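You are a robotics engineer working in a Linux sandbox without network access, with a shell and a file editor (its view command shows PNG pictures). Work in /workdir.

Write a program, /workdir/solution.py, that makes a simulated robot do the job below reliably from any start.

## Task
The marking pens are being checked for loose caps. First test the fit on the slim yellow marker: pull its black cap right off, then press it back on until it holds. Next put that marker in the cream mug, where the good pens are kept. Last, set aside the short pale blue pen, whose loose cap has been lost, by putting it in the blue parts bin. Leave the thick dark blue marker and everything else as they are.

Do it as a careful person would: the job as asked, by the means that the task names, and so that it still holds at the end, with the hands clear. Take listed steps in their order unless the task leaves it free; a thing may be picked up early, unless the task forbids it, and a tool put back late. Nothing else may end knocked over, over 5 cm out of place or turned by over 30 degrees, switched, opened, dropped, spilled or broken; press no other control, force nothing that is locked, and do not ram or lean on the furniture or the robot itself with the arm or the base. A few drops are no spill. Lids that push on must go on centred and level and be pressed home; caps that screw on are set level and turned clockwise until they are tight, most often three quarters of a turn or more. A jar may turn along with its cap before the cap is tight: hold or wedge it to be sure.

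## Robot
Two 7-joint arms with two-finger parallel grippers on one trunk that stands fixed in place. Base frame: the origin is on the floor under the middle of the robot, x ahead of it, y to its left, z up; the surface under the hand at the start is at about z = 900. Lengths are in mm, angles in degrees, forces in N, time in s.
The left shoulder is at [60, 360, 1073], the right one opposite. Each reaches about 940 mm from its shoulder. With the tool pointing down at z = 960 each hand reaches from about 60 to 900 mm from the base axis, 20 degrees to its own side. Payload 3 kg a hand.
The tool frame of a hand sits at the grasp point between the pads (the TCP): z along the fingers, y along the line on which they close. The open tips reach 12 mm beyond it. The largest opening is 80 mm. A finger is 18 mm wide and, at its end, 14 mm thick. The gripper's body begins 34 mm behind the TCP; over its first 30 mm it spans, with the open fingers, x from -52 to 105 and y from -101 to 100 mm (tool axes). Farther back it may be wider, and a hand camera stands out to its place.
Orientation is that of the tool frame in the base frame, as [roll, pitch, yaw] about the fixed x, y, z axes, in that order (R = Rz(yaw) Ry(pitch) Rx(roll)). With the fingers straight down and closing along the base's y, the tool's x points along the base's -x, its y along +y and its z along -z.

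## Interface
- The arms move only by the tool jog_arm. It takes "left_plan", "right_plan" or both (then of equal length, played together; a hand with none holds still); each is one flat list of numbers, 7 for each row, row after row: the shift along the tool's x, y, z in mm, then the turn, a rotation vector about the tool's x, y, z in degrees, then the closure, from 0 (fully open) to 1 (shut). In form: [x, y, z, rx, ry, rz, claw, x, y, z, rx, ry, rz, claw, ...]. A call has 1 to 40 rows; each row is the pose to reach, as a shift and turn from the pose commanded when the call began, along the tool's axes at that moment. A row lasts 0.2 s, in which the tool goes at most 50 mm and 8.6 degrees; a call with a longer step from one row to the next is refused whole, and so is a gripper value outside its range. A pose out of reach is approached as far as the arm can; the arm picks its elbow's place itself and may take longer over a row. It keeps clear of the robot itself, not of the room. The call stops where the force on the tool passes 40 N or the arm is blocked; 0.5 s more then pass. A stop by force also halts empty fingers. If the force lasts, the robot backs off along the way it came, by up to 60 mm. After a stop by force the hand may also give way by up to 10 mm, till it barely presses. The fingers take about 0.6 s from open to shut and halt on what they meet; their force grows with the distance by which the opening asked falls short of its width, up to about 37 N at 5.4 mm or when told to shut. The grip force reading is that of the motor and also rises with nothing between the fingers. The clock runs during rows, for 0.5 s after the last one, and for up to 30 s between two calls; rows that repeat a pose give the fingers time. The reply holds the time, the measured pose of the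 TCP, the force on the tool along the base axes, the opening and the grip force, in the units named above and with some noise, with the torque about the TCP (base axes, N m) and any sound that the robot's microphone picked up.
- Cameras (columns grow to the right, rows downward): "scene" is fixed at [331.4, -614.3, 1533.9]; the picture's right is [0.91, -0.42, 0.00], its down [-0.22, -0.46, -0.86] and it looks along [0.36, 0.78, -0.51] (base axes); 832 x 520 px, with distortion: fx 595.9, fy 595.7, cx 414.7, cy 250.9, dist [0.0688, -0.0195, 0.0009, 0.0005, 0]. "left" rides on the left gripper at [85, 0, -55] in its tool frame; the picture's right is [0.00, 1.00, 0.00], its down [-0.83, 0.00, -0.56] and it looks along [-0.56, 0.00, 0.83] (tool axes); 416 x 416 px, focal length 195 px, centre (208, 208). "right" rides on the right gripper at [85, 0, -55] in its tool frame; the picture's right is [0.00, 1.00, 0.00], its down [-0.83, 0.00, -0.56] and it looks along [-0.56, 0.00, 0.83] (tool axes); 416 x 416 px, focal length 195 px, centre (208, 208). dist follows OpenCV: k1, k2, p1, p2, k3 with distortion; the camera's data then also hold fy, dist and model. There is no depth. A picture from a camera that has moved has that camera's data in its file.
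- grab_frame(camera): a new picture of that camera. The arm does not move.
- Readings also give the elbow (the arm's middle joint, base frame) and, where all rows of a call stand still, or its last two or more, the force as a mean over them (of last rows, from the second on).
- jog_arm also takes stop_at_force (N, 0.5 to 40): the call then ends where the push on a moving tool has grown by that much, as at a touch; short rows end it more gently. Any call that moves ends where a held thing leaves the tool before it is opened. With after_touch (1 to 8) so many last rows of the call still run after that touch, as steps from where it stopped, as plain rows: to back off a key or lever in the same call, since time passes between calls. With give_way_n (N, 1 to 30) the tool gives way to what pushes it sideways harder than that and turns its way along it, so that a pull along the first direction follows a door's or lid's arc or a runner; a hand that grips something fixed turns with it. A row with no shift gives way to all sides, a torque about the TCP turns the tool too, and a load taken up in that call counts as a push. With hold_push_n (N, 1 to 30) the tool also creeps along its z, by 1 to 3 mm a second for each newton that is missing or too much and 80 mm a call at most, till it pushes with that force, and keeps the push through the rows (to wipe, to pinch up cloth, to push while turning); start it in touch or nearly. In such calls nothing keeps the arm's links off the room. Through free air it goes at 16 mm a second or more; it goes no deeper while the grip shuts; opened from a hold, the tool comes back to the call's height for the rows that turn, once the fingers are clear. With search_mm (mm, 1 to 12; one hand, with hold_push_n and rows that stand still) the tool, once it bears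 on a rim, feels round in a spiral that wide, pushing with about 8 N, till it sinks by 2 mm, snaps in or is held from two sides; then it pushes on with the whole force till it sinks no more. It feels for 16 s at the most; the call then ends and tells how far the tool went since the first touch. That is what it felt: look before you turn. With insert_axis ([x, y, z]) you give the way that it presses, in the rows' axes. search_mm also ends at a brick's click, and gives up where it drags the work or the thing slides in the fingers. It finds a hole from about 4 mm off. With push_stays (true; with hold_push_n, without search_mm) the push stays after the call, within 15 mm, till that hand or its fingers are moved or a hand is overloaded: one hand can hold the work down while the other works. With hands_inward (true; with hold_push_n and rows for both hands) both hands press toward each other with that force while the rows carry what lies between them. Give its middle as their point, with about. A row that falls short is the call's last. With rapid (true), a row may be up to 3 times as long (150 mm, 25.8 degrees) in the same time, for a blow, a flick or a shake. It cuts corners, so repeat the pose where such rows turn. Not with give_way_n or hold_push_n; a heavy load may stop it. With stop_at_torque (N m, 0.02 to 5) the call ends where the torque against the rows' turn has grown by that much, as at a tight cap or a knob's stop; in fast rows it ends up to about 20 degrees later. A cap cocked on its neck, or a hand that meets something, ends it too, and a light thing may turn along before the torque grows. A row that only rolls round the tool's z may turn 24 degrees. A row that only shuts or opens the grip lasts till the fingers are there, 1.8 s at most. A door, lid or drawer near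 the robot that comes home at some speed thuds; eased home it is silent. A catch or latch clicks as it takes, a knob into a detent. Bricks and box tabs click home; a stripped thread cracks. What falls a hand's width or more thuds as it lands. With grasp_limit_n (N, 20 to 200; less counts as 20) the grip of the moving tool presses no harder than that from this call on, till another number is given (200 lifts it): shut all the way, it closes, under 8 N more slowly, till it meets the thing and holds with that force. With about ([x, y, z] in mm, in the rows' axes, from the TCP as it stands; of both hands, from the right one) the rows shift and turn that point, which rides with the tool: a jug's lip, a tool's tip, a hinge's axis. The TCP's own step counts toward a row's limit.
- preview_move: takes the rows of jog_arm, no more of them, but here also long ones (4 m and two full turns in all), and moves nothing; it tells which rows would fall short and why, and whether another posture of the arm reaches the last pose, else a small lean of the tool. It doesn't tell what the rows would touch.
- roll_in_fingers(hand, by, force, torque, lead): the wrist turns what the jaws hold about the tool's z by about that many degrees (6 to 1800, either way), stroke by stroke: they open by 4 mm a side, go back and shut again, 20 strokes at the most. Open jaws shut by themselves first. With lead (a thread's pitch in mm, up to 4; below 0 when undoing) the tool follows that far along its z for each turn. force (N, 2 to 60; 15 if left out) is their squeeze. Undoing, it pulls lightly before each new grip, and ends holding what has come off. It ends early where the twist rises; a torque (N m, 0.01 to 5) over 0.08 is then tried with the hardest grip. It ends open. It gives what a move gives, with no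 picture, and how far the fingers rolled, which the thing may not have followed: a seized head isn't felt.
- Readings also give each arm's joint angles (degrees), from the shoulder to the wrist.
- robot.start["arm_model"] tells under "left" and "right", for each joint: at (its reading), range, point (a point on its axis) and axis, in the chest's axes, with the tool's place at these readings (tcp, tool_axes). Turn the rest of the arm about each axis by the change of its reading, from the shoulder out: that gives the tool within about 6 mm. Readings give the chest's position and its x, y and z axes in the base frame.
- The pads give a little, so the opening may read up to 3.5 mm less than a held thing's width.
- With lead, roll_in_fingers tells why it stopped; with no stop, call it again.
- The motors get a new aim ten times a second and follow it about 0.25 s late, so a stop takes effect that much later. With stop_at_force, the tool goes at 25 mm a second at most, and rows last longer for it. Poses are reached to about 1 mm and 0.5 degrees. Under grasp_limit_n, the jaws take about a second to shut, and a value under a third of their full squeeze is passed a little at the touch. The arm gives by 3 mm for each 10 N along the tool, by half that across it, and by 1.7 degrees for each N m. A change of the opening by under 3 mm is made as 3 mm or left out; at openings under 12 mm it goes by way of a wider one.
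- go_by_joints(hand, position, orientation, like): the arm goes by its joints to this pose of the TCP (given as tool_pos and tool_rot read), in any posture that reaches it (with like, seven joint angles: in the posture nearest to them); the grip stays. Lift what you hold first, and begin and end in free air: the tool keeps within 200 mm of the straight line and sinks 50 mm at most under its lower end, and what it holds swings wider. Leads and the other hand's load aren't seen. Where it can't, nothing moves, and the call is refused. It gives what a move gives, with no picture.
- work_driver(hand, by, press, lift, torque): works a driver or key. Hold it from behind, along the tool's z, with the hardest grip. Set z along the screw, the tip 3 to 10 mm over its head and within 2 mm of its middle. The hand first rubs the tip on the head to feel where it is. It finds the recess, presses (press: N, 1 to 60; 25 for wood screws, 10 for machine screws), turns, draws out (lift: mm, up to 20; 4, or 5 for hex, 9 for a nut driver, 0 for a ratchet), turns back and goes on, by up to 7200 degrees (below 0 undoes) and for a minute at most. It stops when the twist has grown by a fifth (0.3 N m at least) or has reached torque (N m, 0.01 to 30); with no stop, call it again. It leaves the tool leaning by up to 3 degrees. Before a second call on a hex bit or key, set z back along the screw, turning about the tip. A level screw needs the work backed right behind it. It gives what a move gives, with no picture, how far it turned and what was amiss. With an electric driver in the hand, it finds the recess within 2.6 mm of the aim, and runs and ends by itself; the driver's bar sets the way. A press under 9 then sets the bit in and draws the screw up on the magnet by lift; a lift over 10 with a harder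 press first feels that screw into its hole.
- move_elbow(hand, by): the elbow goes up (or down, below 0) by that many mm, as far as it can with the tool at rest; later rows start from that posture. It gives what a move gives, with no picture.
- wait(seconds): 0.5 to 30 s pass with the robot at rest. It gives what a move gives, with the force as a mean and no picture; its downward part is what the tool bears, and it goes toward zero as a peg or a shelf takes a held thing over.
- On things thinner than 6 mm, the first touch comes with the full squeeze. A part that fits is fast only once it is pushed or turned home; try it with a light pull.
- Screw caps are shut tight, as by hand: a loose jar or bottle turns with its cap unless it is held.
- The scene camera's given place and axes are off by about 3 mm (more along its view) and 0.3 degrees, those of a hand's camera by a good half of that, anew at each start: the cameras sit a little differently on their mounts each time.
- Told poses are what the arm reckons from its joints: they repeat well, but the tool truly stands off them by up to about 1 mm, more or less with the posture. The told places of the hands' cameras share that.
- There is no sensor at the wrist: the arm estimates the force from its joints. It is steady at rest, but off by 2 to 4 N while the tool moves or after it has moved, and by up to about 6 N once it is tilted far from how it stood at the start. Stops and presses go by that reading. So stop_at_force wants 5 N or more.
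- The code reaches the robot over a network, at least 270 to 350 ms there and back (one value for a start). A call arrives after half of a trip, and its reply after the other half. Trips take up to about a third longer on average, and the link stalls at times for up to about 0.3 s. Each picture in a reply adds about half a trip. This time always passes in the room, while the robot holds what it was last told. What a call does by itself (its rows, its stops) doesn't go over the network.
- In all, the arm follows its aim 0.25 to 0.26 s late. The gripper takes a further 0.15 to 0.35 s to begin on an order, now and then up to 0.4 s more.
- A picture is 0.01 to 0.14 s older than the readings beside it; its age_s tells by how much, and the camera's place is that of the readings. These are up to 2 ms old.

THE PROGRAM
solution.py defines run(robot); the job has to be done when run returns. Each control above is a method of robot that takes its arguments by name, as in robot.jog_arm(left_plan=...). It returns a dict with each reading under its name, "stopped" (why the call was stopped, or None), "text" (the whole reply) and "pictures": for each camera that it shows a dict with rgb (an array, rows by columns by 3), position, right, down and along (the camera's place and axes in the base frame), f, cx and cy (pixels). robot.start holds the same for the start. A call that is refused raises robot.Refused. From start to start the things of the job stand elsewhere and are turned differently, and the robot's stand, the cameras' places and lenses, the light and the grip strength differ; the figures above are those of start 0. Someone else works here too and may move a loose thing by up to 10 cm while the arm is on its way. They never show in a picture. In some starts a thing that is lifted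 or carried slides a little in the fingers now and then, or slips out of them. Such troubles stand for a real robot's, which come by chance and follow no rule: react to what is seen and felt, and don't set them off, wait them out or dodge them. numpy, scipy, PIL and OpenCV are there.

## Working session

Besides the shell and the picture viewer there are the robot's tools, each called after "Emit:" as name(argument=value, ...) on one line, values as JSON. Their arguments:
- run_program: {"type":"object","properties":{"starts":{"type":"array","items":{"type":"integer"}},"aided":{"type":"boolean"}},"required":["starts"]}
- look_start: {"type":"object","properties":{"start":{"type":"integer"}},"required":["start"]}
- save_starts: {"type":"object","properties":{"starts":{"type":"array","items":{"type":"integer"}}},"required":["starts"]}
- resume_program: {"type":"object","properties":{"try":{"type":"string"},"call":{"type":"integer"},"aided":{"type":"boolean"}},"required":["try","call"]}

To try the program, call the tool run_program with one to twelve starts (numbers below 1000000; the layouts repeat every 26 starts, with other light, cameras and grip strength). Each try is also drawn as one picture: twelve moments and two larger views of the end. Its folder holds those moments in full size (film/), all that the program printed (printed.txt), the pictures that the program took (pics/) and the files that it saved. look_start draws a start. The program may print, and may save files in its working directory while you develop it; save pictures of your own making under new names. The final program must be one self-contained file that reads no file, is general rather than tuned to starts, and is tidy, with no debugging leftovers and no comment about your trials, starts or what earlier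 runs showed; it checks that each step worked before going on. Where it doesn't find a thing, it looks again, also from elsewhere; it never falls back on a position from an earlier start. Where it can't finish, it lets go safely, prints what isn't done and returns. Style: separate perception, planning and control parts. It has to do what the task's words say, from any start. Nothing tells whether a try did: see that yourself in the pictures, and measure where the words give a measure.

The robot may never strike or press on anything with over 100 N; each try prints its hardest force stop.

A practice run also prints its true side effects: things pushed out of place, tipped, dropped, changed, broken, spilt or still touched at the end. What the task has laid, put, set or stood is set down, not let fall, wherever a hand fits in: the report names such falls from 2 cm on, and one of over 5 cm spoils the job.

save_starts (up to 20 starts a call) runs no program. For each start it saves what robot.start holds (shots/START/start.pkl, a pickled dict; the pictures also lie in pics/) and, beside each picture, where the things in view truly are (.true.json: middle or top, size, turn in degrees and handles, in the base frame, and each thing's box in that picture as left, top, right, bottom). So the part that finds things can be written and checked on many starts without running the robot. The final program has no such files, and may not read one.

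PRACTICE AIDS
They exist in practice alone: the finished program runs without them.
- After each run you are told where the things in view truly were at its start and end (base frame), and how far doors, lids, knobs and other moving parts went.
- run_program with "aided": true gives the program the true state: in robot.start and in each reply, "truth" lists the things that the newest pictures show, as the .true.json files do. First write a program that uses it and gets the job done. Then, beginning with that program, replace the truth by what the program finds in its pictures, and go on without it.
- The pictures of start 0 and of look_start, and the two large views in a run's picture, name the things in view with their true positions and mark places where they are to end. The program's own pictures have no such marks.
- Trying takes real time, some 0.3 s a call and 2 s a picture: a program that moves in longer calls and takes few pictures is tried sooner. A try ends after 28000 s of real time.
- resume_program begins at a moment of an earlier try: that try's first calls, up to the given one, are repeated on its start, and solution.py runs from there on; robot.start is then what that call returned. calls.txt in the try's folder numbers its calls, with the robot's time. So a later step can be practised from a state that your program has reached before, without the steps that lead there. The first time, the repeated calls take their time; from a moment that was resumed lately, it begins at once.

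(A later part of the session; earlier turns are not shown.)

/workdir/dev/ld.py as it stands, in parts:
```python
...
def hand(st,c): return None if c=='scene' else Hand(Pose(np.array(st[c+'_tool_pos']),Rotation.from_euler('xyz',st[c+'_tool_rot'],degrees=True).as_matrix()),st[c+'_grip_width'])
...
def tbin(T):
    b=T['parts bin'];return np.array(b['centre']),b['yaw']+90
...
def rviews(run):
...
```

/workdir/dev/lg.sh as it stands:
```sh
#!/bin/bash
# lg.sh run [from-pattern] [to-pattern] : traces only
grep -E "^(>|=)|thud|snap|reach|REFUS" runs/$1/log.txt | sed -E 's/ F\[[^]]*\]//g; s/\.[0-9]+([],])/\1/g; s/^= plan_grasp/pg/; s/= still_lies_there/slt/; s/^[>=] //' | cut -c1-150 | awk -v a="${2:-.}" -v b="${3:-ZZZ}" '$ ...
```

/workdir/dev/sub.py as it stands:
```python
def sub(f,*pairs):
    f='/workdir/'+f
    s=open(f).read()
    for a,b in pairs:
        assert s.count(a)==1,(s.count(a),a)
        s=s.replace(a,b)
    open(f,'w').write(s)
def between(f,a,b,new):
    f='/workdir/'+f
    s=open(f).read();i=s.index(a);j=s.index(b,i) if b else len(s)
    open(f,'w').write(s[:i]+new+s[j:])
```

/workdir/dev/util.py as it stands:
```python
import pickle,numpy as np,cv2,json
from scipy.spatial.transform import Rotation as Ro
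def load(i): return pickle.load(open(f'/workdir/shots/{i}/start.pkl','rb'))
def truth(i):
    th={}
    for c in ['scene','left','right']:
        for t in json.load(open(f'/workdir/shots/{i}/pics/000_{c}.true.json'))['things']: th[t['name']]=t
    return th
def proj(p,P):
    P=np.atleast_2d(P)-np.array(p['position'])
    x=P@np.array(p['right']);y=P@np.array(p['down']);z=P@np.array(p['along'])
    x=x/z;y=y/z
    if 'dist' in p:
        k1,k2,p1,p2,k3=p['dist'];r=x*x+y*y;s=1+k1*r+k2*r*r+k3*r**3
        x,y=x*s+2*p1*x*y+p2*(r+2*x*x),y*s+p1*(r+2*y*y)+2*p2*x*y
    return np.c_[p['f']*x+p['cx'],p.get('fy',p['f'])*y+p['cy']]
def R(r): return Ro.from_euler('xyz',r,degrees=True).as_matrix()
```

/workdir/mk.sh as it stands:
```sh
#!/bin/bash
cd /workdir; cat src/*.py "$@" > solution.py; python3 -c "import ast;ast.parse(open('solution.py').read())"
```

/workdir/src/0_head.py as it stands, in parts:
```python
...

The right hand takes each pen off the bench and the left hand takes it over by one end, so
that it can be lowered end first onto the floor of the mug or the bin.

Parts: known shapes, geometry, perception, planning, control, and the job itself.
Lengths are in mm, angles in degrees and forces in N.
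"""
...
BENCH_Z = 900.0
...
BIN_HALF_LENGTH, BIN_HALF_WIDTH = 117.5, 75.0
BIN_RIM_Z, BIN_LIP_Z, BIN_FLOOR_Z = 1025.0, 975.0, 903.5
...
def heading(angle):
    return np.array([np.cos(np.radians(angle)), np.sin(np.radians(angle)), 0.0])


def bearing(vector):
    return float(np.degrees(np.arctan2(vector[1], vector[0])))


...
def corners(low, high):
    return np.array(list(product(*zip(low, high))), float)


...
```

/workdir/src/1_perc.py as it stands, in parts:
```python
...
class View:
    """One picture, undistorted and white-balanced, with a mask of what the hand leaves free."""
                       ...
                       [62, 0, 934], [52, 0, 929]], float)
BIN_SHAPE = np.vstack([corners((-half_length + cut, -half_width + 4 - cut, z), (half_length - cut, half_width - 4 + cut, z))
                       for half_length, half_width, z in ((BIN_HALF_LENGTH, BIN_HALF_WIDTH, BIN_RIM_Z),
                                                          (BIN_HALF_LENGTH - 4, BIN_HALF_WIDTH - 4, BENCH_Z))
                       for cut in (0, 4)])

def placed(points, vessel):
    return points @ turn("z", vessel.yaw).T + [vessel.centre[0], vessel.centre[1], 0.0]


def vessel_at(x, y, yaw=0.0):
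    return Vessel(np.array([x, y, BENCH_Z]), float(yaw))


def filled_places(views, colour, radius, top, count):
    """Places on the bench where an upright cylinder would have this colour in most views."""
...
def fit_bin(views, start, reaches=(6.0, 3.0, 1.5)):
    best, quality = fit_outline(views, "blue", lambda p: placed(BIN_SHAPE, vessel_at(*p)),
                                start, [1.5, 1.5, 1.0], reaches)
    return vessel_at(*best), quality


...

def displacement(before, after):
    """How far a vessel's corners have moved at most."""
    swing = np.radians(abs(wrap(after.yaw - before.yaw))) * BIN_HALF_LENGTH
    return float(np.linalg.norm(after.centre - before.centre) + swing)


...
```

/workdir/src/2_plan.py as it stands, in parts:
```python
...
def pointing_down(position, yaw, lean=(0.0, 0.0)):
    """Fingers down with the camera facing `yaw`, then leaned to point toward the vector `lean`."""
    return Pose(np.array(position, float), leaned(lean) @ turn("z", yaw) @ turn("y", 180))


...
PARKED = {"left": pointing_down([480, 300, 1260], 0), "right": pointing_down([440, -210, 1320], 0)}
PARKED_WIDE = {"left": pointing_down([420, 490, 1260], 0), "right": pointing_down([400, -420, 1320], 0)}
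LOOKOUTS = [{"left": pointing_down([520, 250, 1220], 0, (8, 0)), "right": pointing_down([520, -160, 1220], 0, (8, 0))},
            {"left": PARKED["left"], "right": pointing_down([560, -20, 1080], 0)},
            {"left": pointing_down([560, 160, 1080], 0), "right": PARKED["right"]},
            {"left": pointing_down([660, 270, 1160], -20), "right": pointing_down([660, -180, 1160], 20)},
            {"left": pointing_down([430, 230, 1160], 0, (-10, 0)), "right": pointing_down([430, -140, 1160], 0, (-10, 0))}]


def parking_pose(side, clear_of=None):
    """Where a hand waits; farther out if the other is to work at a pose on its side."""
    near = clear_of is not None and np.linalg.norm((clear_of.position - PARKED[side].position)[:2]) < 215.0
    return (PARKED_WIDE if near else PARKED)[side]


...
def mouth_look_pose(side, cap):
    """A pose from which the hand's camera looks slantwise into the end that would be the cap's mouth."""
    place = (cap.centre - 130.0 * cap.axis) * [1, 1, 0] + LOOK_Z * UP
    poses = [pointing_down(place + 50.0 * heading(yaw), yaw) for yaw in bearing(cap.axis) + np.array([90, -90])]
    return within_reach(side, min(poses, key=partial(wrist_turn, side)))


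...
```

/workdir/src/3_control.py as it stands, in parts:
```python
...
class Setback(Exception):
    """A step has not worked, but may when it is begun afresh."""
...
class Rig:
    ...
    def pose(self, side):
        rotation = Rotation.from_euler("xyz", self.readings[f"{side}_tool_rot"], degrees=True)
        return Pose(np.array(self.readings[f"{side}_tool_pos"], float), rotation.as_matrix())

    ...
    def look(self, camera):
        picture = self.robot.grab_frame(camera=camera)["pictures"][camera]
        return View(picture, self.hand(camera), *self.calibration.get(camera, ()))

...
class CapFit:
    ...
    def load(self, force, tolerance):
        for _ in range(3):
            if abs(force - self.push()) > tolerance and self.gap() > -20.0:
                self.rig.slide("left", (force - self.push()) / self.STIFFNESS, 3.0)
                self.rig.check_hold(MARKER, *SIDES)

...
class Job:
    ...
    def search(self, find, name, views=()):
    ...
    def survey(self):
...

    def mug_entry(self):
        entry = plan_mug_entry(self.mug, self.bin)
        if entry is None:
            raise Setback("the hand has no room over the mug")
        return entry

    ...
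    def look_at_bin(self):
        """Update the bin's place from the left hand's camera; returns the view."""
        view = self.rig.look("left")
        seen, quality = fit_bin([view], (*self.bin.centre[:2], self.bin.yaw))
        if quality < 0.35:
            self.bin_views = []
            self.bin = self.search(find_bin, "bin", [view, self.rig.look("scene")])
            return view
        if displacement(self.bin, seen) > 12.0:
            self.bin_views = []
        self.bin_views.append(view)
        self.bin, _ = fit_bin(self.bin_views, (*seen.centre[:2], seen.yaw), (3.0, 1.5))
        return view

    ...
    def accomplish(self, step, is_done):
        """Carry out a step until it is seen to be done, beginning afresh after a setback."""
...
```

```bash
cd /workdir && sed -n 320,620p src/3_control.py; cat dev/wrap.py; cat dev/ld.py
```

```text
            self.look_from(side, mouth_look_pose(side, option)), option))

    def measure(self, kind):
        """Find the pen and measure it from close by; returns it, its grasp and the view."""
        misses = []
        for attempt in range(14):
            if not self.sightings[kind]:
                self.sightings[kind] = self.search(partial(locate_pen, kind=kind, misses=misses), kind.name)
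            guess = self.sightings[kind].pop(0)
            planned = self.approach_for(kind, guess)
            view = planned and self.look_from(planned.side, pen_look_pose(planned, (25, 0, 45)[attempt % 3]))
            found = find_pens_close_by(view, kind) if view else []
            if not found:
                misses.append(guess.centre)
                continue
            pen, self.sightings[kind] = found[0], found[:1]
            if not is_same_place(kind, pen, guess):
                continue
            pen = self.orient_cap(planned.side, pen) if kind is CAP else pen
            approach = self.approach_for(kind, pen)
            if approach and is_standing(pen):
                self.topple(approach)
                self.sightings[kind] = []
            elif approach and (approach.side == planned.side or kind is CAP):
                return pen, approach, view
        raise Impasse(f"the {kind.name} is not where a hand can get at it")

    def topple(self, approach):
        rig, side = self.rig, approach.side
        start, end = toppling_sweep(approach.pose)
        rig.park(OTHER[side], clear_of=start)
        rig.grip(side)
        rig.move(**{side: start.at_height(LOOK_Z)})
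        if not rig.creep(side, start, 8.0):
            rig.creep(side, end, 8.0)
        rig.rise(side, LOOK_Z)

    def try_grasp(self, kind, pen, grasp):
        """Come down over the pen, check that it still lies there, grip it and lift it."""
        rig, side = self.rig, grasp.side
        rig.park(OTHER[side], clear_of=grasp.pose)
        rig.grip(side, grasp.opening)
        rig.move(**{side: grasp.pose.at_height(LOOK_Z)})
        blocked = rig.creep(side, grasp.pose.at_height(LAST_LOOK_Z), 8.0)
        if not blocked and still_lies_there(rig.look(side), kind, pen):
            blocked = rig.creep(side, grasp.pose, 8.0) and rig.pose(side).position[2] > GRASP_Z + 22.0
            if not blocked:
                rig.grip(side)
                if abs(rig.opening(side) - 2 * kind.radius) > 4.5:
                    rig.grip(side, grasp.opening)
        rig.rise(side, LOOK_Z)
        if blocked:
            raise Setback(f"the hand met something on its way down to the {kind.name}")
        return rig.holds(side)

    def set_down(self, side, pose):
        rig = self.rig
        rig.rise(side, TRAVEL_Z)
        rig.park(OTHER[side], clear_of=pose)
        rig.move(**{side: pose.at_height(HIGH_Z)})
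        rig.creep(side, pose, 8.0)
        rig.grip(side, 45.0)
        rig.rise(side, TRAVEL_Z)

    def pick_up(self, kind):
        """End with the pen crosswise in the right hand; returns the grasp and the pen as it lay."""
        for _ in range(10):
            pen, grasp, _ = self.measure(kind)
            if not self.try_grasp(kind, pen, grasp):
                continue
            if grasp.direct:
                self.sightings[kind] = []
                return grasp, pen
            spot = bare_spot([self.rig.look(camera) for camera in ("scene", OTHER[grasp.side])],
                             self.mug, self.station)
            relay = plan_relay(kind, pen, grasp, spot)
            self.set_down(grasp.side, relay)
            shifted = relay.rotation @ grasp.pose.rotation.T
            self.sightings[kind] = [Pen(relay.to_base(grasp.pose.to_tool(pen.centre)), shifted @ pen.axis)]
        raise Impasse(f"the {kind.name} could not be picked up")

    # ---- from hand to hand ----

    def present(self, kind):
        """Pick the pen up and hold it out to the left hand; returns its free end in the right's frame."""
        grasp, pen = self.pick_up(kind)
        giver = giving_pose(self.station)
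        end = grasp.pose.to_tool(pen.centre + kind.end * pen.axis) * [1, 0, 1]
        self.rig.move(right=giver, left=taking_pose(giver, end, -110.0))
        self.rig.check_hold(kind, "right")
        return end

    def take_end(self, kind, end, overlap):
        """Find the pen's free end by touch and grip it with the left hand; returns the end as felt."""
        rig = self.rig

        def left_at(depth):
            return taking_pose(rig.pose("right"), end, depth)
        rig.grip("left")
        rig.move(left=left_at(-22.0))
        if not rig.creep("left", left_at(18.0), 5.0):
            self.rig.check_hold(kind, "right")
            raise Setback(f"the end of the {kind.name} is not where it should be")
        tips = rig.pose("right").to_tool(rig.pose("left").to_base([0, 0, FINGERTIP]))
        end = np.array([tips[0], end[1], end[2]])
        rig.move(left=left_at(-8.0))
        rig.grip("left", 2 * kind.radius + 24.0)
        if rig.creep("left", left_at(overlap), 8.0):
            raise Setback(f"the left hand could not get round the {kind.name}")
        rig.grip("left")
        self.rig.check_hold(kind, *SIDES)
        return end

    def let_left_have(self, kind):
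        rig = self.rig
        rig.grip("right", 2 * kind.radius + 24.0)
        rig.move(right=rig.pose("right").advanced(-60.0))
        rig.move(right=rig.pose("right").advanced(-90.0), left=rig.pose("left").at_height(HIGH_Z))
        rig.park("right")
        self.rig.check_hold(kind, "left")

    # ---- putting down ----

    def stand_in_mug(self):
        rig = self.rig
        protrusion = FINGERTIP - CAP_OVERLAP + MARKER_LENGTH
        for _ in range(5):
            aim, entry = self.mug, self.mug_entry()
            rig.move(left=entry.at_height(HIGH_Z))
            self.rig.check_hold(MARKER, "left")
            self.look_at_mug()
            if displacement(aim, self.mug) > 10.0:
                continue
            entry = self.mug_entry()
            rig.move(left=entry.at_height(MUG_RIM_Z + protrusion + 12.0))
            rig.creep("left", entry.at_height(MUG_FLOOR_Z + protrusion - 8.0), 5.0)
            if rig.pose("left").position[2] < MUG_FLOOR_Z + protrusion + 20.0:
                rig.grip("left", 27.0)
                rig.rise("left", HIGH_Z)
                return
            rig.rise("left", HIGH_Z)
        raise Setback("the marker did not go into the mug")

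    def update_bin_plan(self, overlaps):
        """Plan afresh if the bin is not where the plan had it; True if so."""
        if self.bin_plan and displacement(self.bin_plan.made_for, self.bin) < 9.0:
            return False
        self.bin_plan = plan_bin_entry(self.mug, self.bin, overlaps)
        return True

    def lower_into_bin(self):
        rig, overlap = self.rig, self.bin_plan.overlap
        for _ in range(5):
            for pose in route_past_mug(rig.pose("left"), above_bin(self.bin_plan.entry, overlap), self.mug):
                rig.move(left=pose)
            self.rig.check_hold(FLUX_PEN, "left")
            self.look_at_bin()
            if self.update_bin_plan([overlap]):
                continue
            entry, _, made_for = self.bin_plan
            entry = Pose(entry.position + self.bin.centre - made_for.centre, entry.rotation)
            rig.creep("left", entry.advanced(9.0 if fall_height(entry, overlap) > 40.0 else 4.0), 5.0)
            low_enough = fall_height(rig.pose("left"), overlap) < ALLOWED_FALL
            if low_enough:
                rig.grip("left", 32.0)
            rig.move(left=above_bin(entry, overlap), stride=20.0)
            if low_enough:
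                return
            self.bin_plan, self.bin_views = None, []
            self.look_at_bin()
            self.update_bin_plan([overlap])
        raise Setback("the pen could not be brought low enough in the bin")

    # ---- the two halves of the task ----

    def regain_cap(self):
        """After a setback in the test, get the cap into the left hand if it has come off."""
        if self.rig.holds("left"):
            return
        marker, _, view = self.measure(MARKER)
        if is_uncapped(view, marker):
            self.take_end(CAP, self.present(CAP), LOOSE_CAP_OVERLAP)
            self.cap_overlap = LOOSE_CAP_OVERLAP
            self.let_left_have(CAP)

    def test_cap(self, end, cap_is_off):
        """Pull the cap off, unless it is off already, and press it on; ends with it in the left hand."""
        rig = self.rig
        self.cap_in_doubt = True
        if cap_is_off:
            fit = CapFit(rig, taking_pose(rig.pose("right"), end, self.cap_overlap))
        else:
            end, self.cap_overlap = self.take_end(MARKER, end, CAP_OVERLAP), CAP_OVERLAP
            fit = CapFit(rig, rig.pose("left"))
            fit.pull_off()
        fit.press_home()
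        self.cap_in_doubt, self.cap_tested = False, True
        slid = fit.shift() * [1, 0, 1]
        if cap_is_off or np.linalg.norm(slid) > 3.0:
            rig.grip("left", 40.0)
            rig.slide("left", -CAP_OVERLAP - 25.0, 20.0)
            self.take_end(MARKER, end + slid / 2, CAP_OVERLAP)

    def deal_with_marker(self):
        if self.cap_in_doubt:
            self.regain_cap()
        cap_is_off = self.rig.holds("left")
        end = self.present(MARKER)
        if self.cap_tested:
            self.take_end(MARKER, end, CAP_OVERLAP)
        else:
            self.test_cap(end, cap_is_off)
        self.let_left_have(MARKER)
        self.stand_in_mug()

    def marker_is_done(self):
        if not self.cap_tested:
            return False
        self.rig.move(left=self.mug_entry().at_height(HIGH_Z))
        return marker_in_mug(self.look_at_mug(), self.mug)

    def deal_with_pen(self):
        if not self.bin_views:
            self.rig.move(left=bin_look_pose(self.bin))
            self.look_at_bin()
        self.update_bin_plan(TAIL_OVERLAPS)
        self.take_end(FLUX_PEN, self.present(FLUX_PEN), self.bin_plan.overlap)
        self.let_left_have(FLUX_PEN)
        self.pen_carried = True
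        self.lower_into_bin()

    def pen_is_done(self):
        if not self.pen_carried:
            return False
        self.rig.move(left=bin_check_pose(self.bin))
        return pen_in_bin(self.look_at_bin(), self.bin)

    # ---- setbacks ----

    def clear_hands(self, keep_cap=False):
        """Take both hands out of the way, see the bench afresh and lay down what they still hold."""
        rig = self.rig
        both_hold = rig.holds("left") and rig.holds("right")
        if both_hold and np.linalg.norm(rig.pose("left").position - rig.pose("right").position) < 85.0:
            rig.grip("left", 45.0)
        for side in sorted(SIDES, key=rig.holds):
            rig.withdraw(side)
        for side in ("right", "left"):
            if rig.holds(side):
                views = {camera: rig.look(camera) for camera in ("scene", *SIDES)}
                if keep_cap and side == "left" and not both_hold and not barrel_in_hand(views["left"]):
                    continue
                self.set_down(side, laying_pose(side, bare_spot(views.values(), self.mug, self.station)))
                rig.park(side)

    def recover(self):
        self.clear_hands(keep_cap=self.cap_in_doubt)
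        views = next(self.look_around())
        self.mug, self.bin = find_mug(views) or self.mug, find_bin(views) or self.bin

    def accomplish(self, step, is_done):
        """Carry out a step until it is seen to be done, beginning afresh after a setback."""
        action = step
        for _ in range(24):
            try:
                action()
                if is_done():
                    return
                action = step
            except Setback as setback:
                print(f"Setback: {setback}.")
                action = self.recover
        raise Impasse("there were too many setbacks")


def run(robot):
    job = Job(Rig(robot))
    remaining = ["test the marker's cap and put the marker in the mug", "put the pale blue pen in the bin"]
    try:
        job.survey()
        job.accomplish(job.deal_with_marker, job.marker_is_done)
        remaining.pop(0)
        job.accomplish(job.deal_with_pen, job.pen_is_done)
        remaining.pop(0)
    except (Setback, Impasse) as trouble:
        print(f"Stopping, because {trouble}.")
    for _ in range(3):
        try:
            job.clear_hands()
            break
        except Setback as trouble:
            print(f"Setback while clearing the hands: {trouble}.")
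    print("Not done: " + "; ".join(remaining) + "." if remaining else "The job is done.")


# ---- development logging ----
import pickle, re
_run = run
def _f(a, n=0): return str(np.round(np.asarray(a, float), n).tolist()).replace('.0,', ',').replace('.0]', ']').replace(' ', '')
class _Spy:
    def __init__(s, r):
        s.r, s.start, s.Refused, s.n, s.last, s.calls = r, r.start, r.Refused, 0, r.start, 0
        s.log = open('log.txt', 'w'); s.tag = ''
        pickle.dump(r.start, open('start.pkl', 'wb'))
    def say(s, *a): print(*a, file=s.log, flush=True)
    def go_by_joints(s, **k): return s.jog_arm('go_by_joints', **k)
    def jog_arm(s, name='jog_arm', **k):
        s.calls += 1
        try: l = s.last = getattr(s.r, name)(**k)
        except s.Refused as e: s.say('REFUSED', name, e); raise
        if name != 'jog_arm': s.say(name, k['hand'], _f(l[k['hand']+'_joint angles']))
        ex = [x for x in l['text'].split('\n') if not x.startswith(('left j', 'right j', 'left_', 'right_', 'chest', 'time_s', 'stopped in'))]
        s.say(f"{s.calls} t{l['time_s']:.0f}", *[f"{h[0].upper() if h+'_plan' in k else h[0]}{_f(l[h+'_tool_pos'],1)} F{_f(l[h+'_contact_force'])} w{l[h+'_grip_width']}" for h in SIDES], 'STOP' if l['stopped'] else '', ' '.join(ex)[:160])
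        return l
    def grab_frame(s, camera):
        s.calls += 1
        r = s.r.grab_frame(camera=camera); s.n += 1
        pickle.dump({'pic': r['pictures'][camera], 'truth': r.get('truth'), 'state': {k: v for k, v in s.last.items() if k != 'pictures'}}, open(f'p{s.n:02d}_{camera}.pkl', 'wb'))
        t = ''
        for x in r.get('truth') or []:
            if 'bullet' in x['name'] or 'flux' in x['name']:
                for h in SIDES:
                    p = Pose(np.array(s.last[h+'_tool_pos']), Rotation.from_euler('xyz', s.last[h+'_tool_rot'], degrees=True).as_matrix()).to_tool(x['centre'])
                    if np.linalg.norm(p) < 75 and s.last[h+'_grip_width'] < 26: t += f" {x['name'].split()[-1]}@{h[0]}{_f(p,1)}t{x['tilt']}"
        s.say(f'{s.calls} PIC p{s.n:02d}_{camera}', t)
        return r
    def __getattr__(s, n): return getattr(s.r, n)
def run(robot):
    spy = _Spy(robot)
    def trace(owner, name, show):
        f = owner[name] if isinstance(owner, dict) else getattr(owner, name)
        def g(*a, **k):
            if show is None: spy.say('>', name)
            r = f(*a, **k)
            if show is not None: spy.say('=', name, show(r, a))
            return r
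        owner.__setitem__(name, g) if isinstance(owner, dict) else setattr(owner, name, g)
    G = globals()
    if 'traced' not in G:
        G['traced'] = 1
        for n in ('present', 'take_end', 'measure', 'recover', 'regain_cap', 'try_grasp', 'let_left_have', 'stand_in_mug', 'lower_into_bin', 'clear_hands', 'set_down', 'topple'): trace(Job, n, None)
        for n in ('pull_off','press_home'): trace(CapFit, n, None)
        for n in ('press','find_neck','is_round_neck'): trace(CapFit, n, lambda r, a: f'{r} gap {a[0].gap():.1f} x {a[0].shift()[2]:.1f}')
        for n in ('marker_in_mug', 'pen_in_bin', 'still_lies_there', 'is_uncapped', 'barrel_in_hand'): trace(G, n, lambda r, a: r)
        for n in ('look_at_mug', 'look_at_bin'): trace(Job, n, lambda r, a: f'mug {_f(a[0].mug.centre[:2],1)} bin {_f([*a[0].bin.centre[:2],a[0].bin.yaw],1)}')
        trace(G, 'plan_bin_entry', lambda r, a: f"{_f(coordinates('left', r.entry))} ov{r.overlap} fall {fall_height(r.entry, r.overlap):.1f}")
        trace(G, 'plan_grasp', lambda r, a: r and f"{r.side} {_f(coordinates(r.side, r.pose)[:4],1)} {r.opening:.0f} {r.direct} pen {_f(a[1].centre[:2],1)}")
        trace(G, 'mouth_area', lambda r, a: f'{r:.2f} axis {bearing(a[1].axis):.0f}')
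        if EXTRA: EXTRA(spy)
    _run(spy)
    print('time', spy.last['time_s'], 'pics', spy.n)
EXTRA = None
import sys,time,glob;sys.path.insert(0,'/workdir/dev')
from util import load,truth,pickle,json
exec(''.join(open(f).read() for f in sorted(glob.glob('/workdir/src/*.py'))))
cv2.setNumThreads(1)
np.set_printoptions(precision=1,suppress=True,linewidth=170)
def hand(st,c): return None if c=='scene' else Hand(Pose(np.array(st[c+'_tool_pos']),Rotation.from_euler('xyz',st[c+'_tool_rot'],degrees=True).as_matrix()),st[c+'_grip_width'])
def calib(d):
    C={}
    for c,p in d['pictures'].items():
        v=View(p,hand(d,c));C[c]=(v.gains,np.zeros(3) if c=='scene' else find_mount_error(v))
    return C
def sviews(i):
    d=load(i);C=calib(d);return {c:View(p,hand(d,c),*C[c]) for c,p in d['pictures'].items()}
def tmug(T):
    m=T['mug'];return np.array(m['centre'])-18.5*heading(m['yaw']),m['yaw']
def tbin(T):
    b=T['parts bin'];return np.array(b['centre']),b['yaw']+90
def perr(pen,kind,T):
    t=T['bullet marker' if kind is MARKER else 'flux pen'];d=pen.centre-t['centre']
    return np.array([d@pen.axis,d@np.cross(UP,pen.axis),bearing(pen.axis)])
def rviews(run):
    i=int(run.split('start')[1]);out=[]
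    f=f'/workdir/runs/{run}/start.pkl'
    C=calib(pickle.load(open(f,'rb')) if glob.glob(f) else load(i))
    for f in sorted(glob.glob(f'/workdir/runs/{run}/p*.pkl')):
        d=pickle.load(open(f,'rb'));c=f.split('_')[-1][:-4]
        v=View(d['pic'],hand(d['state'],c),*C[c]);v.T=dict(truth(i%26));v.T.update({t['name']:t for t in d['truth'] or []});v.name=f.split('/')[-1][:-4];v.state=d['state'];out.append(v)
    return out
```

```bash
cd /workdir && ls runs | tail -30 && cat dev/x8.py && dev/lg.sh 023_start24 | grep -n -E "look_at_bin|plan_bin|PIC|pen_in_bin" | tail -20; cat dev/t27.py | head -40
```

```text
019_start43
019_start47
019_start60
019_start8
020_start1
020_start12
020_start14
020_start2
020_start3
020_start5
020_start6
020_start9
021_start1
021_start14
021_start16
021_start3
021_start5
021_start6
022_start10
022_start13
022_start18
022_start19
022_start4
022_start7
023_start15
023_start19
023_start2
023_start22
023_start24
023_start9
def EXTRA(spy):
    rng = np.random.default_rng(int(abs(spy.start['left_tool_pos'][0]) * 10))
    def wrong(v, turn): return Vessel(v.centre + rng.uniform(50, 100) * heading(rng.uniform(0, 360)), v.yaw + rng.uniform(-turn, turn))
    def before(name, act):
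        f = getattr(Job, name); done = []
        def g(self, *a):
            if not done: done.append(1); act(self); spy.say('= perturbed', name, _f(self.mug.centre), _f(self.bin.centre))
            return f(self, *a)
        setattr(Job, name, g)
    def mug(j): j.mug = wrong(j.mug, 20)
    def bin_(j):
        j.bin = wrong(j.bin, 20)
        if j.bin_plan: j.bin_views = []; j.bin_plan = plan_bin_entry(j.mug, j.bin, [j.bin_plan.overlap]); j.bin_views = KEEP[:]
    KEEP = []
    before('deal_with_marker', mug); before('stand_in_mug', mug)
    before('deal_with_pen', bin_); before('lower_into_bin', bin_)
1:look_at_mug mug [642,371] bin [886,68,90]|perturbed deal_with_marker [710,421,900] [886,68,900]|present|measure|pg right [642,13,913,21] 35 True pen [648,15]|pg right [643,10,913,24] 35 True pen [648,13]|try_grasp|slt True|take_end|pull_off|press_home|find_neck None gap 0.9 x 0.1|25 t59 L[600,41,1074] w15.9 r[599,-1,1038] w17.4  heard: snap|press True gap -0.2 x -0.8|let_left_have|perturbed stand_in_mug [774,368,900] [886,68,900]|stand_in_mug|look_at_mug mug [642,368] bin [886,68,90]|look_at_mug mug [642,371] bin [886,68,90]|look_at_mug mug [642,370] bin [886,68,90]|marker_in_mug True|perturbed deal_with_pen [643,371,900] [896,119,900]|look_at_bin mug [642,370] bin [889,114,89]|plan_bin_entry [865,96,972,3,12,-11] ov25.0 fall 33.1|present|measure|pg right [588,-123,913,213] 39 True pen [574,-133]|pg right [584,-124,913,213] 39 True pen [570,-134]|try_grasp|slt True|take_end|let_left_have|plan_bin_entry [878,99,961,-194,20,-23] ov25.0 fall 24.8|perturbed lower_into_bin [643,371,900] [851,165,900]|lower_into_bin|72 t175 L[779,131,1101] w0.0 r[439,-210,1319] w45.3 STOP heard: thud|recover|clear_hands|look_at_bin mug [639,365] bin [892,68,90]|pen_in_bin False|plan_bin_entry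 [868,41,977,-1,18,-15] ov18.0 fall 33.3|present|measure|pg left [741,107,913,-25] 45 False pen [734,113]|pg left [739,95,913,-27] 57 False pen [735,107]|try_grasp|slt True|set_down|measure|pg right [521,41,913,40] 39 True pen [534,52]|pg right [525,53,913,54] 39 True pen [534,67]|try_grasp|slt True|take_end|let_left_have|lower_into_bin|look_at_bin mug [639,365] bin [892,68,90]|look_at_bin mug [639,365] bin [892,68,90]|pen_in_bin True|clear_hands
exec(open('/workdir/dev/ld.py').read())
from multiprocessing import Pool
import re
def go(r):
    r=r.split('/')[1];L=open(f'runs/{r}/log.txt').read().split('\n');V={v.name:v for v in rviews(r)};U=[];B=[]
    for i,l in enumerate(L):
        m=re.search(r'PIC (\S+)',l)
        if not m: continue
        v=V[m.group(1)]
        if v.hand and abs(v.hand.pose.position[2]-1045)<4 and i+1<len(L) and 'plan_grasp' in L[i+1]:
            for pen in find_pens_close_by(v,MARKER)[:1]:
                if is_standing(pen): continue
                grid = np.array(list(product(MARKER.barrel / 2 + np.linspace(6, 13, 8), np.linspace(-3.5, 3.5, 5))))
                neck = v.at(v.value, pen.centre + grid @ [pen.axis, crosswise(v, pen)])
                U.append(round(float(np.percentile(neck,35)/v.bench_level),1))
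        if 'left' in v.name and 9<v.hand.opening<30 and ('marker@l' in l or 'cap@l' in l):
            points = np.array(list(product([0.0], np.linspace(-4, 4, 5), np.linspace(25, 70, 10))))
            B.append(('M' if 'marker@l' in l else 'c')+f'{v.at(v.likeness("yellow"), v.hand.pose.to_base(points)).mean():.2f}')
    return U,B
with Pool(8) as P: R=P.map(go,sorted(glob.glob('runs/01[04]*')+glob.glob('runs/02[12]*')))
print(sorted(u for U,B in R for u in U));print(sorted(b for U,B in R for b in B))
```

```bash
cd /workdir && cat > dev/t28.py <<'E'
exec(open('/workdir/dev/ld.py').read())
from multiprocessing import Pool
import re
def go(r):
    r=r.split('/')[1];L=open(f'runs/{r}/log.txt').read().split('\n');V={v.name:v for v in rviews(r)};out=[]
    rng=np.random.default_rng(1)
    for i,l in enumerate(L):
        m=re.search(r'PIC (\S+left)',l)
        if not m or i+1>=len(L) or 'look_at_bin' not in L[i+1]: continue
        v=V[m.group(1)];c,y=tbin(v.T)
        s,q=fit_bin([v],(*c[:2],y))
        e=displacement(vessel_at(*c[:2],y),s)
        F=[]
        for k in range(6):
            g=c+rng.uniform(20,100)*heading(rng.uniform(0,360))
            s2,q2=fit_bin([v],(*g[:2],y+rng.uniform(-20,20)))
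            e2=displacement(vessel_at(*c[:2],y),s2)
            if e2>15: F.append((round(q2,2),round(e2)))
        out.append((r,v.name,round(v.hand.pose.position[2]),round(q,2),round(e,1),F))
    return out
rs=[r for r in sorted(glob.glob('runs/01[0489]*')+glob.glob('runs/02*')) if glob.glob(r+'/log.txt')]
with Pool(8) as P: R=[x for o in P.map(go,rs) for x in o]
pickle.dump(R,open('dev/t28.pkl','wb'))
q=np.array([x[3] for x in R]);print(len(R),np.percentile(q,[0,2,5,10,25,50,100]).round(2).tolist())
e=np.array([x[4] for x in R]);print(np.percentile(e,[50,90,98,100]))
for x in sorted(R,key=lambda x:x[3])[:10]: print(x)
F=sorted((f for x in R for f in x[5]),reverse=True);print(len(F),F[:30])
E
nproc; time python3 dev/t28.py
```

```text
2
113 [0.44, 0.46, 0.5, 0.54, 0.63, 0.73, 0.9]
[ 2.9  6.2 12.1 21.2]
('023_start15', 'p38_left', 1115, np.float64(0.44), 11.1, [(np.float64(0.08), 77), (np.float64(0.1), 98), (np.float64(0.07), 55), (np.float64(0.53), 72), (np.float64(0.19), 79)])
('014_start53', 'p16_left', 1140, np.float64(0.46), 10.1, [(np.float64(0.46), 25), (np.float64(0.02), 84), (np.float64(0.43), 38), (np.float64(0.02), 89)])
('014_start57', 'p15_left', 1095, np.float64(0.46), 21.2, [(np.float64(0.13), 78), (np.float64(0.05), 85), (np.float64(0.02), 58), (np.float64(0.01), 156)])
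('022_start19', 'p20_left', 1101, np.float64(0.48), 8.1, [(np.float64(0.1), 45), (np.float64(0.43), 30), (np.float64(0.06), 82), (np.float64(0.08), 84), (np.float64(0.03), 71), (np.float64(0.01), 103)])
('023_start15', 'p16_left', 1109, np.float64(0.49), 1.7, [(np.float64(0.09), 54), (np.float64(0.22), 85), (np.float64(0.1), 106), (np.float64(0.04), 114), (np.float64(0.15), 114)])
('014_start53', 'p15_left', 1100, np.float64(0.5), 8.1, [(np.float64(0.13), 31), (np.float64(0.06), 53), (np.float64(0.14), 50), (np.float64(0.44), 19), (np.float64(0.26), 60), (np.float64(0.06), 113)])
('023_start15', 'p17_left', 1109, np.float64(0.5), 1.7, [(np.float64(0.22), 40), (np.float64(0.2), 52), (np.float64(0.1), 47), (np.float64(0.23), 87), (np.float64(0.1), 100)])
('010_start27', 'p15_left', 1099, np.float64(0.52), 4.6, [(np.float64(0.05), 77), (np.float64(0.04), 73), (np.float64(0.01), 100), (np.float64(0.44), 19), (np.float64(0.23), 84), (np.float64(0.04), 128)])
('014_start58', 'p15_left', 1098, np.float64(0.52), 2.7, [(np.float64(0.04), 75), (np.float64(0.06), 72), (np.float64(0.01), 90), (np.float64(0.13), 93)])
('014_start63', 'p16_left', 1100, np.float64(0.52), 4.5, [(np.float64(0.33), 38), (np.float64(0.08), 98), (np.float64(0.26), 90), (np.float64(0.03), 103), (np.float64(0.07), 66)])
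497 [(np.float64(0.68), 24), (np.float64(0.68), 17), (np.float64(0.67), 26), (np.float64(0.67), 25), (np.float64(0.67), 25), (np.float64(0.66), 25), (np.float64(0.66), 15), (np.float64(0.65), 26), (np.float64(0.65), 25), (np.float64(0.65), 24), (np.float64(0.65), 21), (np.float64(0.65), 21), (np.float64(0.64), 24), (np.float64(0.64), 24), (np.float64(0.64), 21), (np.float64(0.63), 27), (np.float64(0.63), 27), (np.float64(0.63), 26), (np.float64(0.63), 25), (np.float64(0.63), 24), (np.float64(0.61), 26), (np.float64(0.61), 26), (np.float64(0.61), 25), (np.float64(0.61), 25), (np.float64(0.6), 25), (np.float64(0.6), 25), (np.float64(0.6), 25), (np.float64(0.59), 50), (np.float64(0.59), 28), (np.float64(0.59), 27)]
real	1m19.544s
user	2m4.339s
sys	0m27.897s
```

```bash
cd /workdir && python3 - <<'E'
import sys; sys.path.insert(0,'dev')
from sub import sub, between
sub('src/1_perc.py',
('''def displacement(before, after):''','''def follow_bin(views, known):
    """The bin near its known place, from which it may have been shifted but not turned round."""
    places = [known.centre[:2], *filled_places(views, "blue", 55, BIN_RIM_Z, 2)]
    fits = [fit_bin(views, (*places[0], known.yaw))]
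    fits += [fit_bin(views, (*place, known.yaw), (14.0, 6.0, 3.0, 1.5)) for place in places]
    vessel, quality = max(fits, key=lambda fit: fit[1] + 0.03 * (fit is fits[0]))
    return vessel if quality > 0.3 else None


def displacement(before, after):'''))
E
cat > dev/t29.py <<'E'
exec(open('/workdir/dev/ld.py').read())
from multiprocessing import Pool
import re
def go(r):
    r=r.split('/')[1];L=open(f'runs/{r}/log.txt').read().split('\n');V={v.name:v for v in rviews(r)};out=[]
    i0=int(r.split('start')[1]); f=f'runs/{r}/start.pkl'
    d=pickle.load(open(f,'rb')) if glob.glob(f) else load(i0)
    sc=View(d['pictures']['scene'])
    rng=np.random.default_rng(1)
    for i,l in enumerate(L):
        m=re.search(r'PIC (\S+left)',l)
        if not m or i+1>=len(L) or 'look_at_bin' not in L[i+1]: continue
        v=V[m.group(1)];c,y=tbin(v.T);T=vessel_at(*c[:2],y)
        E=[]
        for k in range(3):
            g=c+(k>0)*rng.uniform(20,100)*heading(rng.uniform(0,360))
            s2=follow_bin([v,sc],vessel_at(*g[:2],y+(k>0)*rng.uniform(-20,20)))
            E.append(round(displacement(T,s2)) if s2 else 999)
        out.append((r,v.name,round(v.hand.pose.position[2]),E))
    return out
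rs=[r for r in sorted(glob.glob('runs/01[0489]*')+glob.glob('runs/02*')) if glob.glob(r+'/log.txt')]
with Pool(2) as P: R=[x for o in P.map(go,rs) for x in o]
e=np.array([x[3] for x in R]);print(np.percentile(e,[50,90,98,100],axis=0))
for x in sorted(R,key=lambda x:-max(x[3]))[:12]: print(x)
E
time python3 dev/t29.py
```

```text
multiprocessing.pool.RemoteTraceback: 
"""
Traceback (most recent call last):
  File "/workdir/dev/t29.py", line 8, in go
    sc=View(d['pictures']['scene'])
            ~~~~~~~~~~~~~^^^^^^^^^
KeyError: 'scene'
"""

The above exception was the direct cause of the following exception:

Traceback (most recent call last):
  File "/workdir/dev/t29.py", line 22, in <module>
    with Pool(2) as P: R=[x for o in P.map(go,rs) for x in o]
                                     ~~~~~^^^^^^^
KeyError: 'scene'

real	2m18.400s
user	3m57.918s
sys	0m12.240s
```

```bash
cd /workdir && sed -i "s/    sc=View(d\['pictures'\]\['scene'\])/    if 'scene' not in d['pictures']: return []\n    sc=View(d['pictures']['scene'])/" dev/t29.py && time python3 dev/t29.py
```

```text
[[ 5.   5.   5. ]
 [10.  11.  10. ]
 [12.  18.8 13.5]
 [18.  24.  52. ]]
('023_start19', 'p13_left', 1099, [5, 5, 52])
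('021_start16', 'p25_left', 1231, [4, 24, 4])
('010_start27', 'p16_left', 1139, [5, 19, 5])
('014_start53', 'p15_left', 1100, [7, 19, 9])
('010_start27', 'p15_left', 1099, [18, 18, 18])
('010_start46', 'p19_left', 1140, [13, 5, 14])
('014_start62', 'p10_left', 1230, [2, 13, 12])
('010_start46', 'p10_left', 1230, [12, 12, 12])
('010_start46', 'p18_left', 1102, [12, 12, 12])
('014_start62', 'p15_left', 1100, [12, 12, 11])
('022_start4', 'p17_left', 1230, [11, 11, 12])
('022_start4', 'p20_left', 1102, [12, 11, 11])
real	2m26.580s
user	4m6.988s
sys	0m13.589s
```

```bash
cd /workdir && python3 - <<'E'
import sys; sys.path.insert(0,'dev')
from sub import sub, between
sub('src/3_control.py',
('''        seen, quality = fit_bin([view], (*self.bin.centre[:2], self.bin.yaw))
        if quality < 0.35:
            self.bin_views = []
            self.bin = self.search(find_bin, "bin", [view, self.rig.look("scene")])
            return view
        if displacement(self.bin, seen) > 12.0:
            self.bin_views = []
''','''        seen = follow_bin([view, self.rig.look("scene")], self.bin)
        if seen is None or displacement(self.bin, seen) > 18.0:
            self.bin_views = []
        if seen is None:
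            raise Setback("the bin is not where it was")
'''))
E
awk 'length>100{print FILENAME": "FNR": "length}' src/*.py | wc -l; awk 'length>110{print FILENAME": "FNR": "length}' src/*.py; grep -n "self.rig.check_hold" src/3_control.py
```

```text
65
src/1_perc.py: 341: 124
src/2_plan.py: 80: 119
src/2_plan.py: 84: 123
src/2_plan.py: 209: 112
163:        self.rig.check_hold(MARKER, *SIDES)
188:                self.rig.check_hold(MARKER, *SIDES)
407:        self.rig.check_hold(kind, "right")
419:            self.rig.check_hold(kind, "right")
428:        self.rig.check_hold(kind, *SIDES)
437:        self.rig.check_hold(kind, "left")
447:            self.rig.check_hold(MARKER, "left")
473:            self.rig.check_hold(FLUX_PEN, "left")
```

```bash
cd /workdir && python3 - <<'E'
import sys,re; sys.path.insert(0,'dev')
from sub import sub, between
sub('src/0_head.py',
('''The right hand takes each pen off the bench and the left hand takes it over by one end, so
that it can be lowered end first onto the floor of the mug or the bin.
''','''The right hand takes each pen off the bench and the left hand takes it over by one end, so
that it can be lowered end first onto the floor of the mug or the bin. The cap is pulled off
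and pressed on again while both hands hold the marker. Whatever slips out of a hand is looked
for and picked up again.
'''))
between('src/1_perc.py','BIN_SHAPE = np.vstack(','def placed(','''BIN_SHAPE = np.vstack([corners((-x, -y, z), (x, y, z)) for x, y, z in (
    (BIN_HALF_LENGTH, BIN_HALF_WIDTH - 4, BIN_RIM_Z), (BIN_HALF_LENGTH - 4, BIN_HALF_WIDTH, BIN_RIM_Z),
    (BIN_HALF_LENGTH - 4, BIN_HALF_WIDTH - 8, BENCH_Z), (BIN_HALF_LENGTH - 8, BIN_HALF_WIDTH - 4, BENCH_Z))])


''')
between('src/2_plan.py','LOOKOUTS = [','def parking_pose','''LOOKOUTS = [
    {"left": pointing_down([520, 250, 1220], 0, (8, 0)),
     "right": pointing_down([520, -160, 1220], 0, (8, 0))},
    {"left": PARKED["left"], "right": pointing_down([560, -20, 1080], 0)},
    {"left": pointing_down([560, 160, 1080], 0), "right": PARKED["right"]},
    {"left": pointing_down([660, 270, 1160], -20), "right": pointing_down([660, -180, 1160], 20)},
    {"left": pointing_down([430, 230, 1160], 0, (-10, 0)),
     "right": pointing_down([430, -140, 1160], 0, (-10, 0))}]


''')
sub('src/2_plan.py',
('''    poses = [pointing_down(place + 50.0 * heading(yaw), yaw) for yaw in bearing(cap.axis) + np.array([90, -90])]
''','''    yaws = bearing(cap.axis) + np.array([90, -90])
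    poses = [pointing_down(place + 50.0 * heading(yaw), yaw) for yaw in yaws]
'''))
s=open('src/3_control.py').read().split('\n')
for n in (419,428,437,447,473): 
    assert 'self.rig.check_hold' in s[n-1]; s[n-1]=s[n-1].replace('self.rig.','rig.')
open('src/3_control.py','w').write('\n'.join(s))
sub('src/3_control.py',
('''    def mug_entry(self):''','''    def is_surveyed(self):
        return self.station is not None

    def mug_entry(self):'''),
('''        job.survey()
''','''        job.accomplish(job.survey, job.is_surveyed)
'''))
E
git diff --stat 2>/dev/null; sed -n 336,348p src/1_perc.py; sed -n 76,95p src/2_plan.py; cat dev/sub.py; cat dev/x7.py
python3 - <<'E'
import numpy as np,glob
from itertools import product
exec(''.join(open(f).read() for f in sorted(glob.glob('/workdir/src/*.py'))))
old=np.vstack([corners((-half_length + cut, -half_width + 4 - cut, z), (half_length - cut, half_width - 4 + cut, z))
                       for half_length, half_width, z in ((BIN_HALF_LENGTH, BIN_HALF_WIDTH, BIN_RIM_Z),
                                                          (BIN_HALF_LENGTH - 4, BIN_HALF_WIDTH - 4, BENCH_Z))
                       for cut in (0, 4)])
print(np.allclose(old,BIN_SHAPE))
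E
```

```text
MUG_SHAPE = np.vstack([circle(MUG_RADIUS, MUG_RIM_Z, 36), circle(MUG_RADIUS - 1.5, BENCH_Z + 8, 36),
                       circle(MUG_RADIUS - 5, BENCH_Z, 36)])
MUG_HANDLE = np.array([[52, 0, 979], [62, 0, 976], [69, 0, 967], [72, 0, 955], [69, 0, 943],
                       [62, 0, 934], [52, 0, 929]], float)
BIN_SHAPE = np.vstack([corners((-x, -y, z), (x, y, z)) for x, y, z in (
    (BIN_HALF_LENGTH, BIN_HALF_WIDTH - 4, BIN_RIM_Z), (BIN_HALF_LENGTH - 4, BIN_HALF_WIDTH, BIN_RIM_Z),
    (BIN_HALF_LENGTH - 4, BIN_HALF_WIDTH - 8, BENCH_Z), (BIN_HALF_LENGTH - 8, BIN_HALF_WIDTH - 4, BENCH_Z))])


def placed(points, vessel):
    return points @ turn("z", vessel.yaw).T + [vessel.centre[0], vessel.centre[1], 0.0]

# ---- waiting and looking ----

PARKED = {"left": pointing_down([480, 300, 1260], 0), "right": pointing_down([440, -210, 1320], 0)}
PARKED_WIDE = {"left": pointing_down([420, 490, 1260], 0), "right": pointing_down([400, -420, 1320], 0)}
LOOKOUTS = [
    {"left": pointing_down([520, 250, 1220], 0, (8, 0)),
     "right": pointing_down([520, -160, 1220], 0, (8, 0))},
    {"left": PARKED["left"], "right": pointing_down([560, -20, 1080], 0)},
    {"left": pointing_down([560, 160, 1080], 0), "right": PARKED["right"]},
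    {"left": pointing_down([660, 270, 1160], -20), "right": pointing_down([660, -180, 1160], 20)},
    {"left": pointing_down([430, 230, 1160], 0, (-10, 0)),
     "right": pointing_down([430, -140, 1160], 0, (-10, 0))}]


def parking_pose(side, clear_of=None):
    """Where a hand waits; farther out if the other is to work at a pose on its side."""
    near = clear_of is not None and np.linalg.norm((clear_of.position - PARKED[side].position)[:2]) < 215.0
    return (PARKED_WIDE if near else PARKED)[side]


def sub(f,*pairs):
    f='/workdir/'+f
    s=open(f).read()
    for a,b in pairs:
        assert s.count(a)==1,(s.count(a),a)
        s=s.replace(a,b)
    open(f,'w').write(s)
def between(f,a,b,new):
    f='/workdir/'+f
    s=open(f).read();i=s.index(a);j=s.index(b,i) if b else len(s)
    open(f,'w').write(s[:i]+new+s[j:])
def EXTRA(spy):
    # drop the cap or the barrel once, right after the pull; which one depends on the start
    pull = CapFit.pull_off; done = []
    mode = int(abs(spy.start['left_tool_pos'][0]) * 10) % len(DROP)
    def hooked(self):
        pull(self)
        if not done:
            done.append(1); print('drop', DROP[mode])
            for side in DROP[mode]: self.rig.grip(side, 40); self.rig.grip(side)
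            self.rig.check_hold(MARKER, *SIDES)
    CapFit.pull_off = hooked
DROP = [['right'], ['right', 'left'], ['right']]
True
```

```bash
cd /workdir && sed -i "s/^DROP = .*/DROP = [['left'], ['right', 'left']]/" dev/x7.py && ./mk.sh dev/wrap.py dev/x7.py && echo ok
```

```text
ok
```

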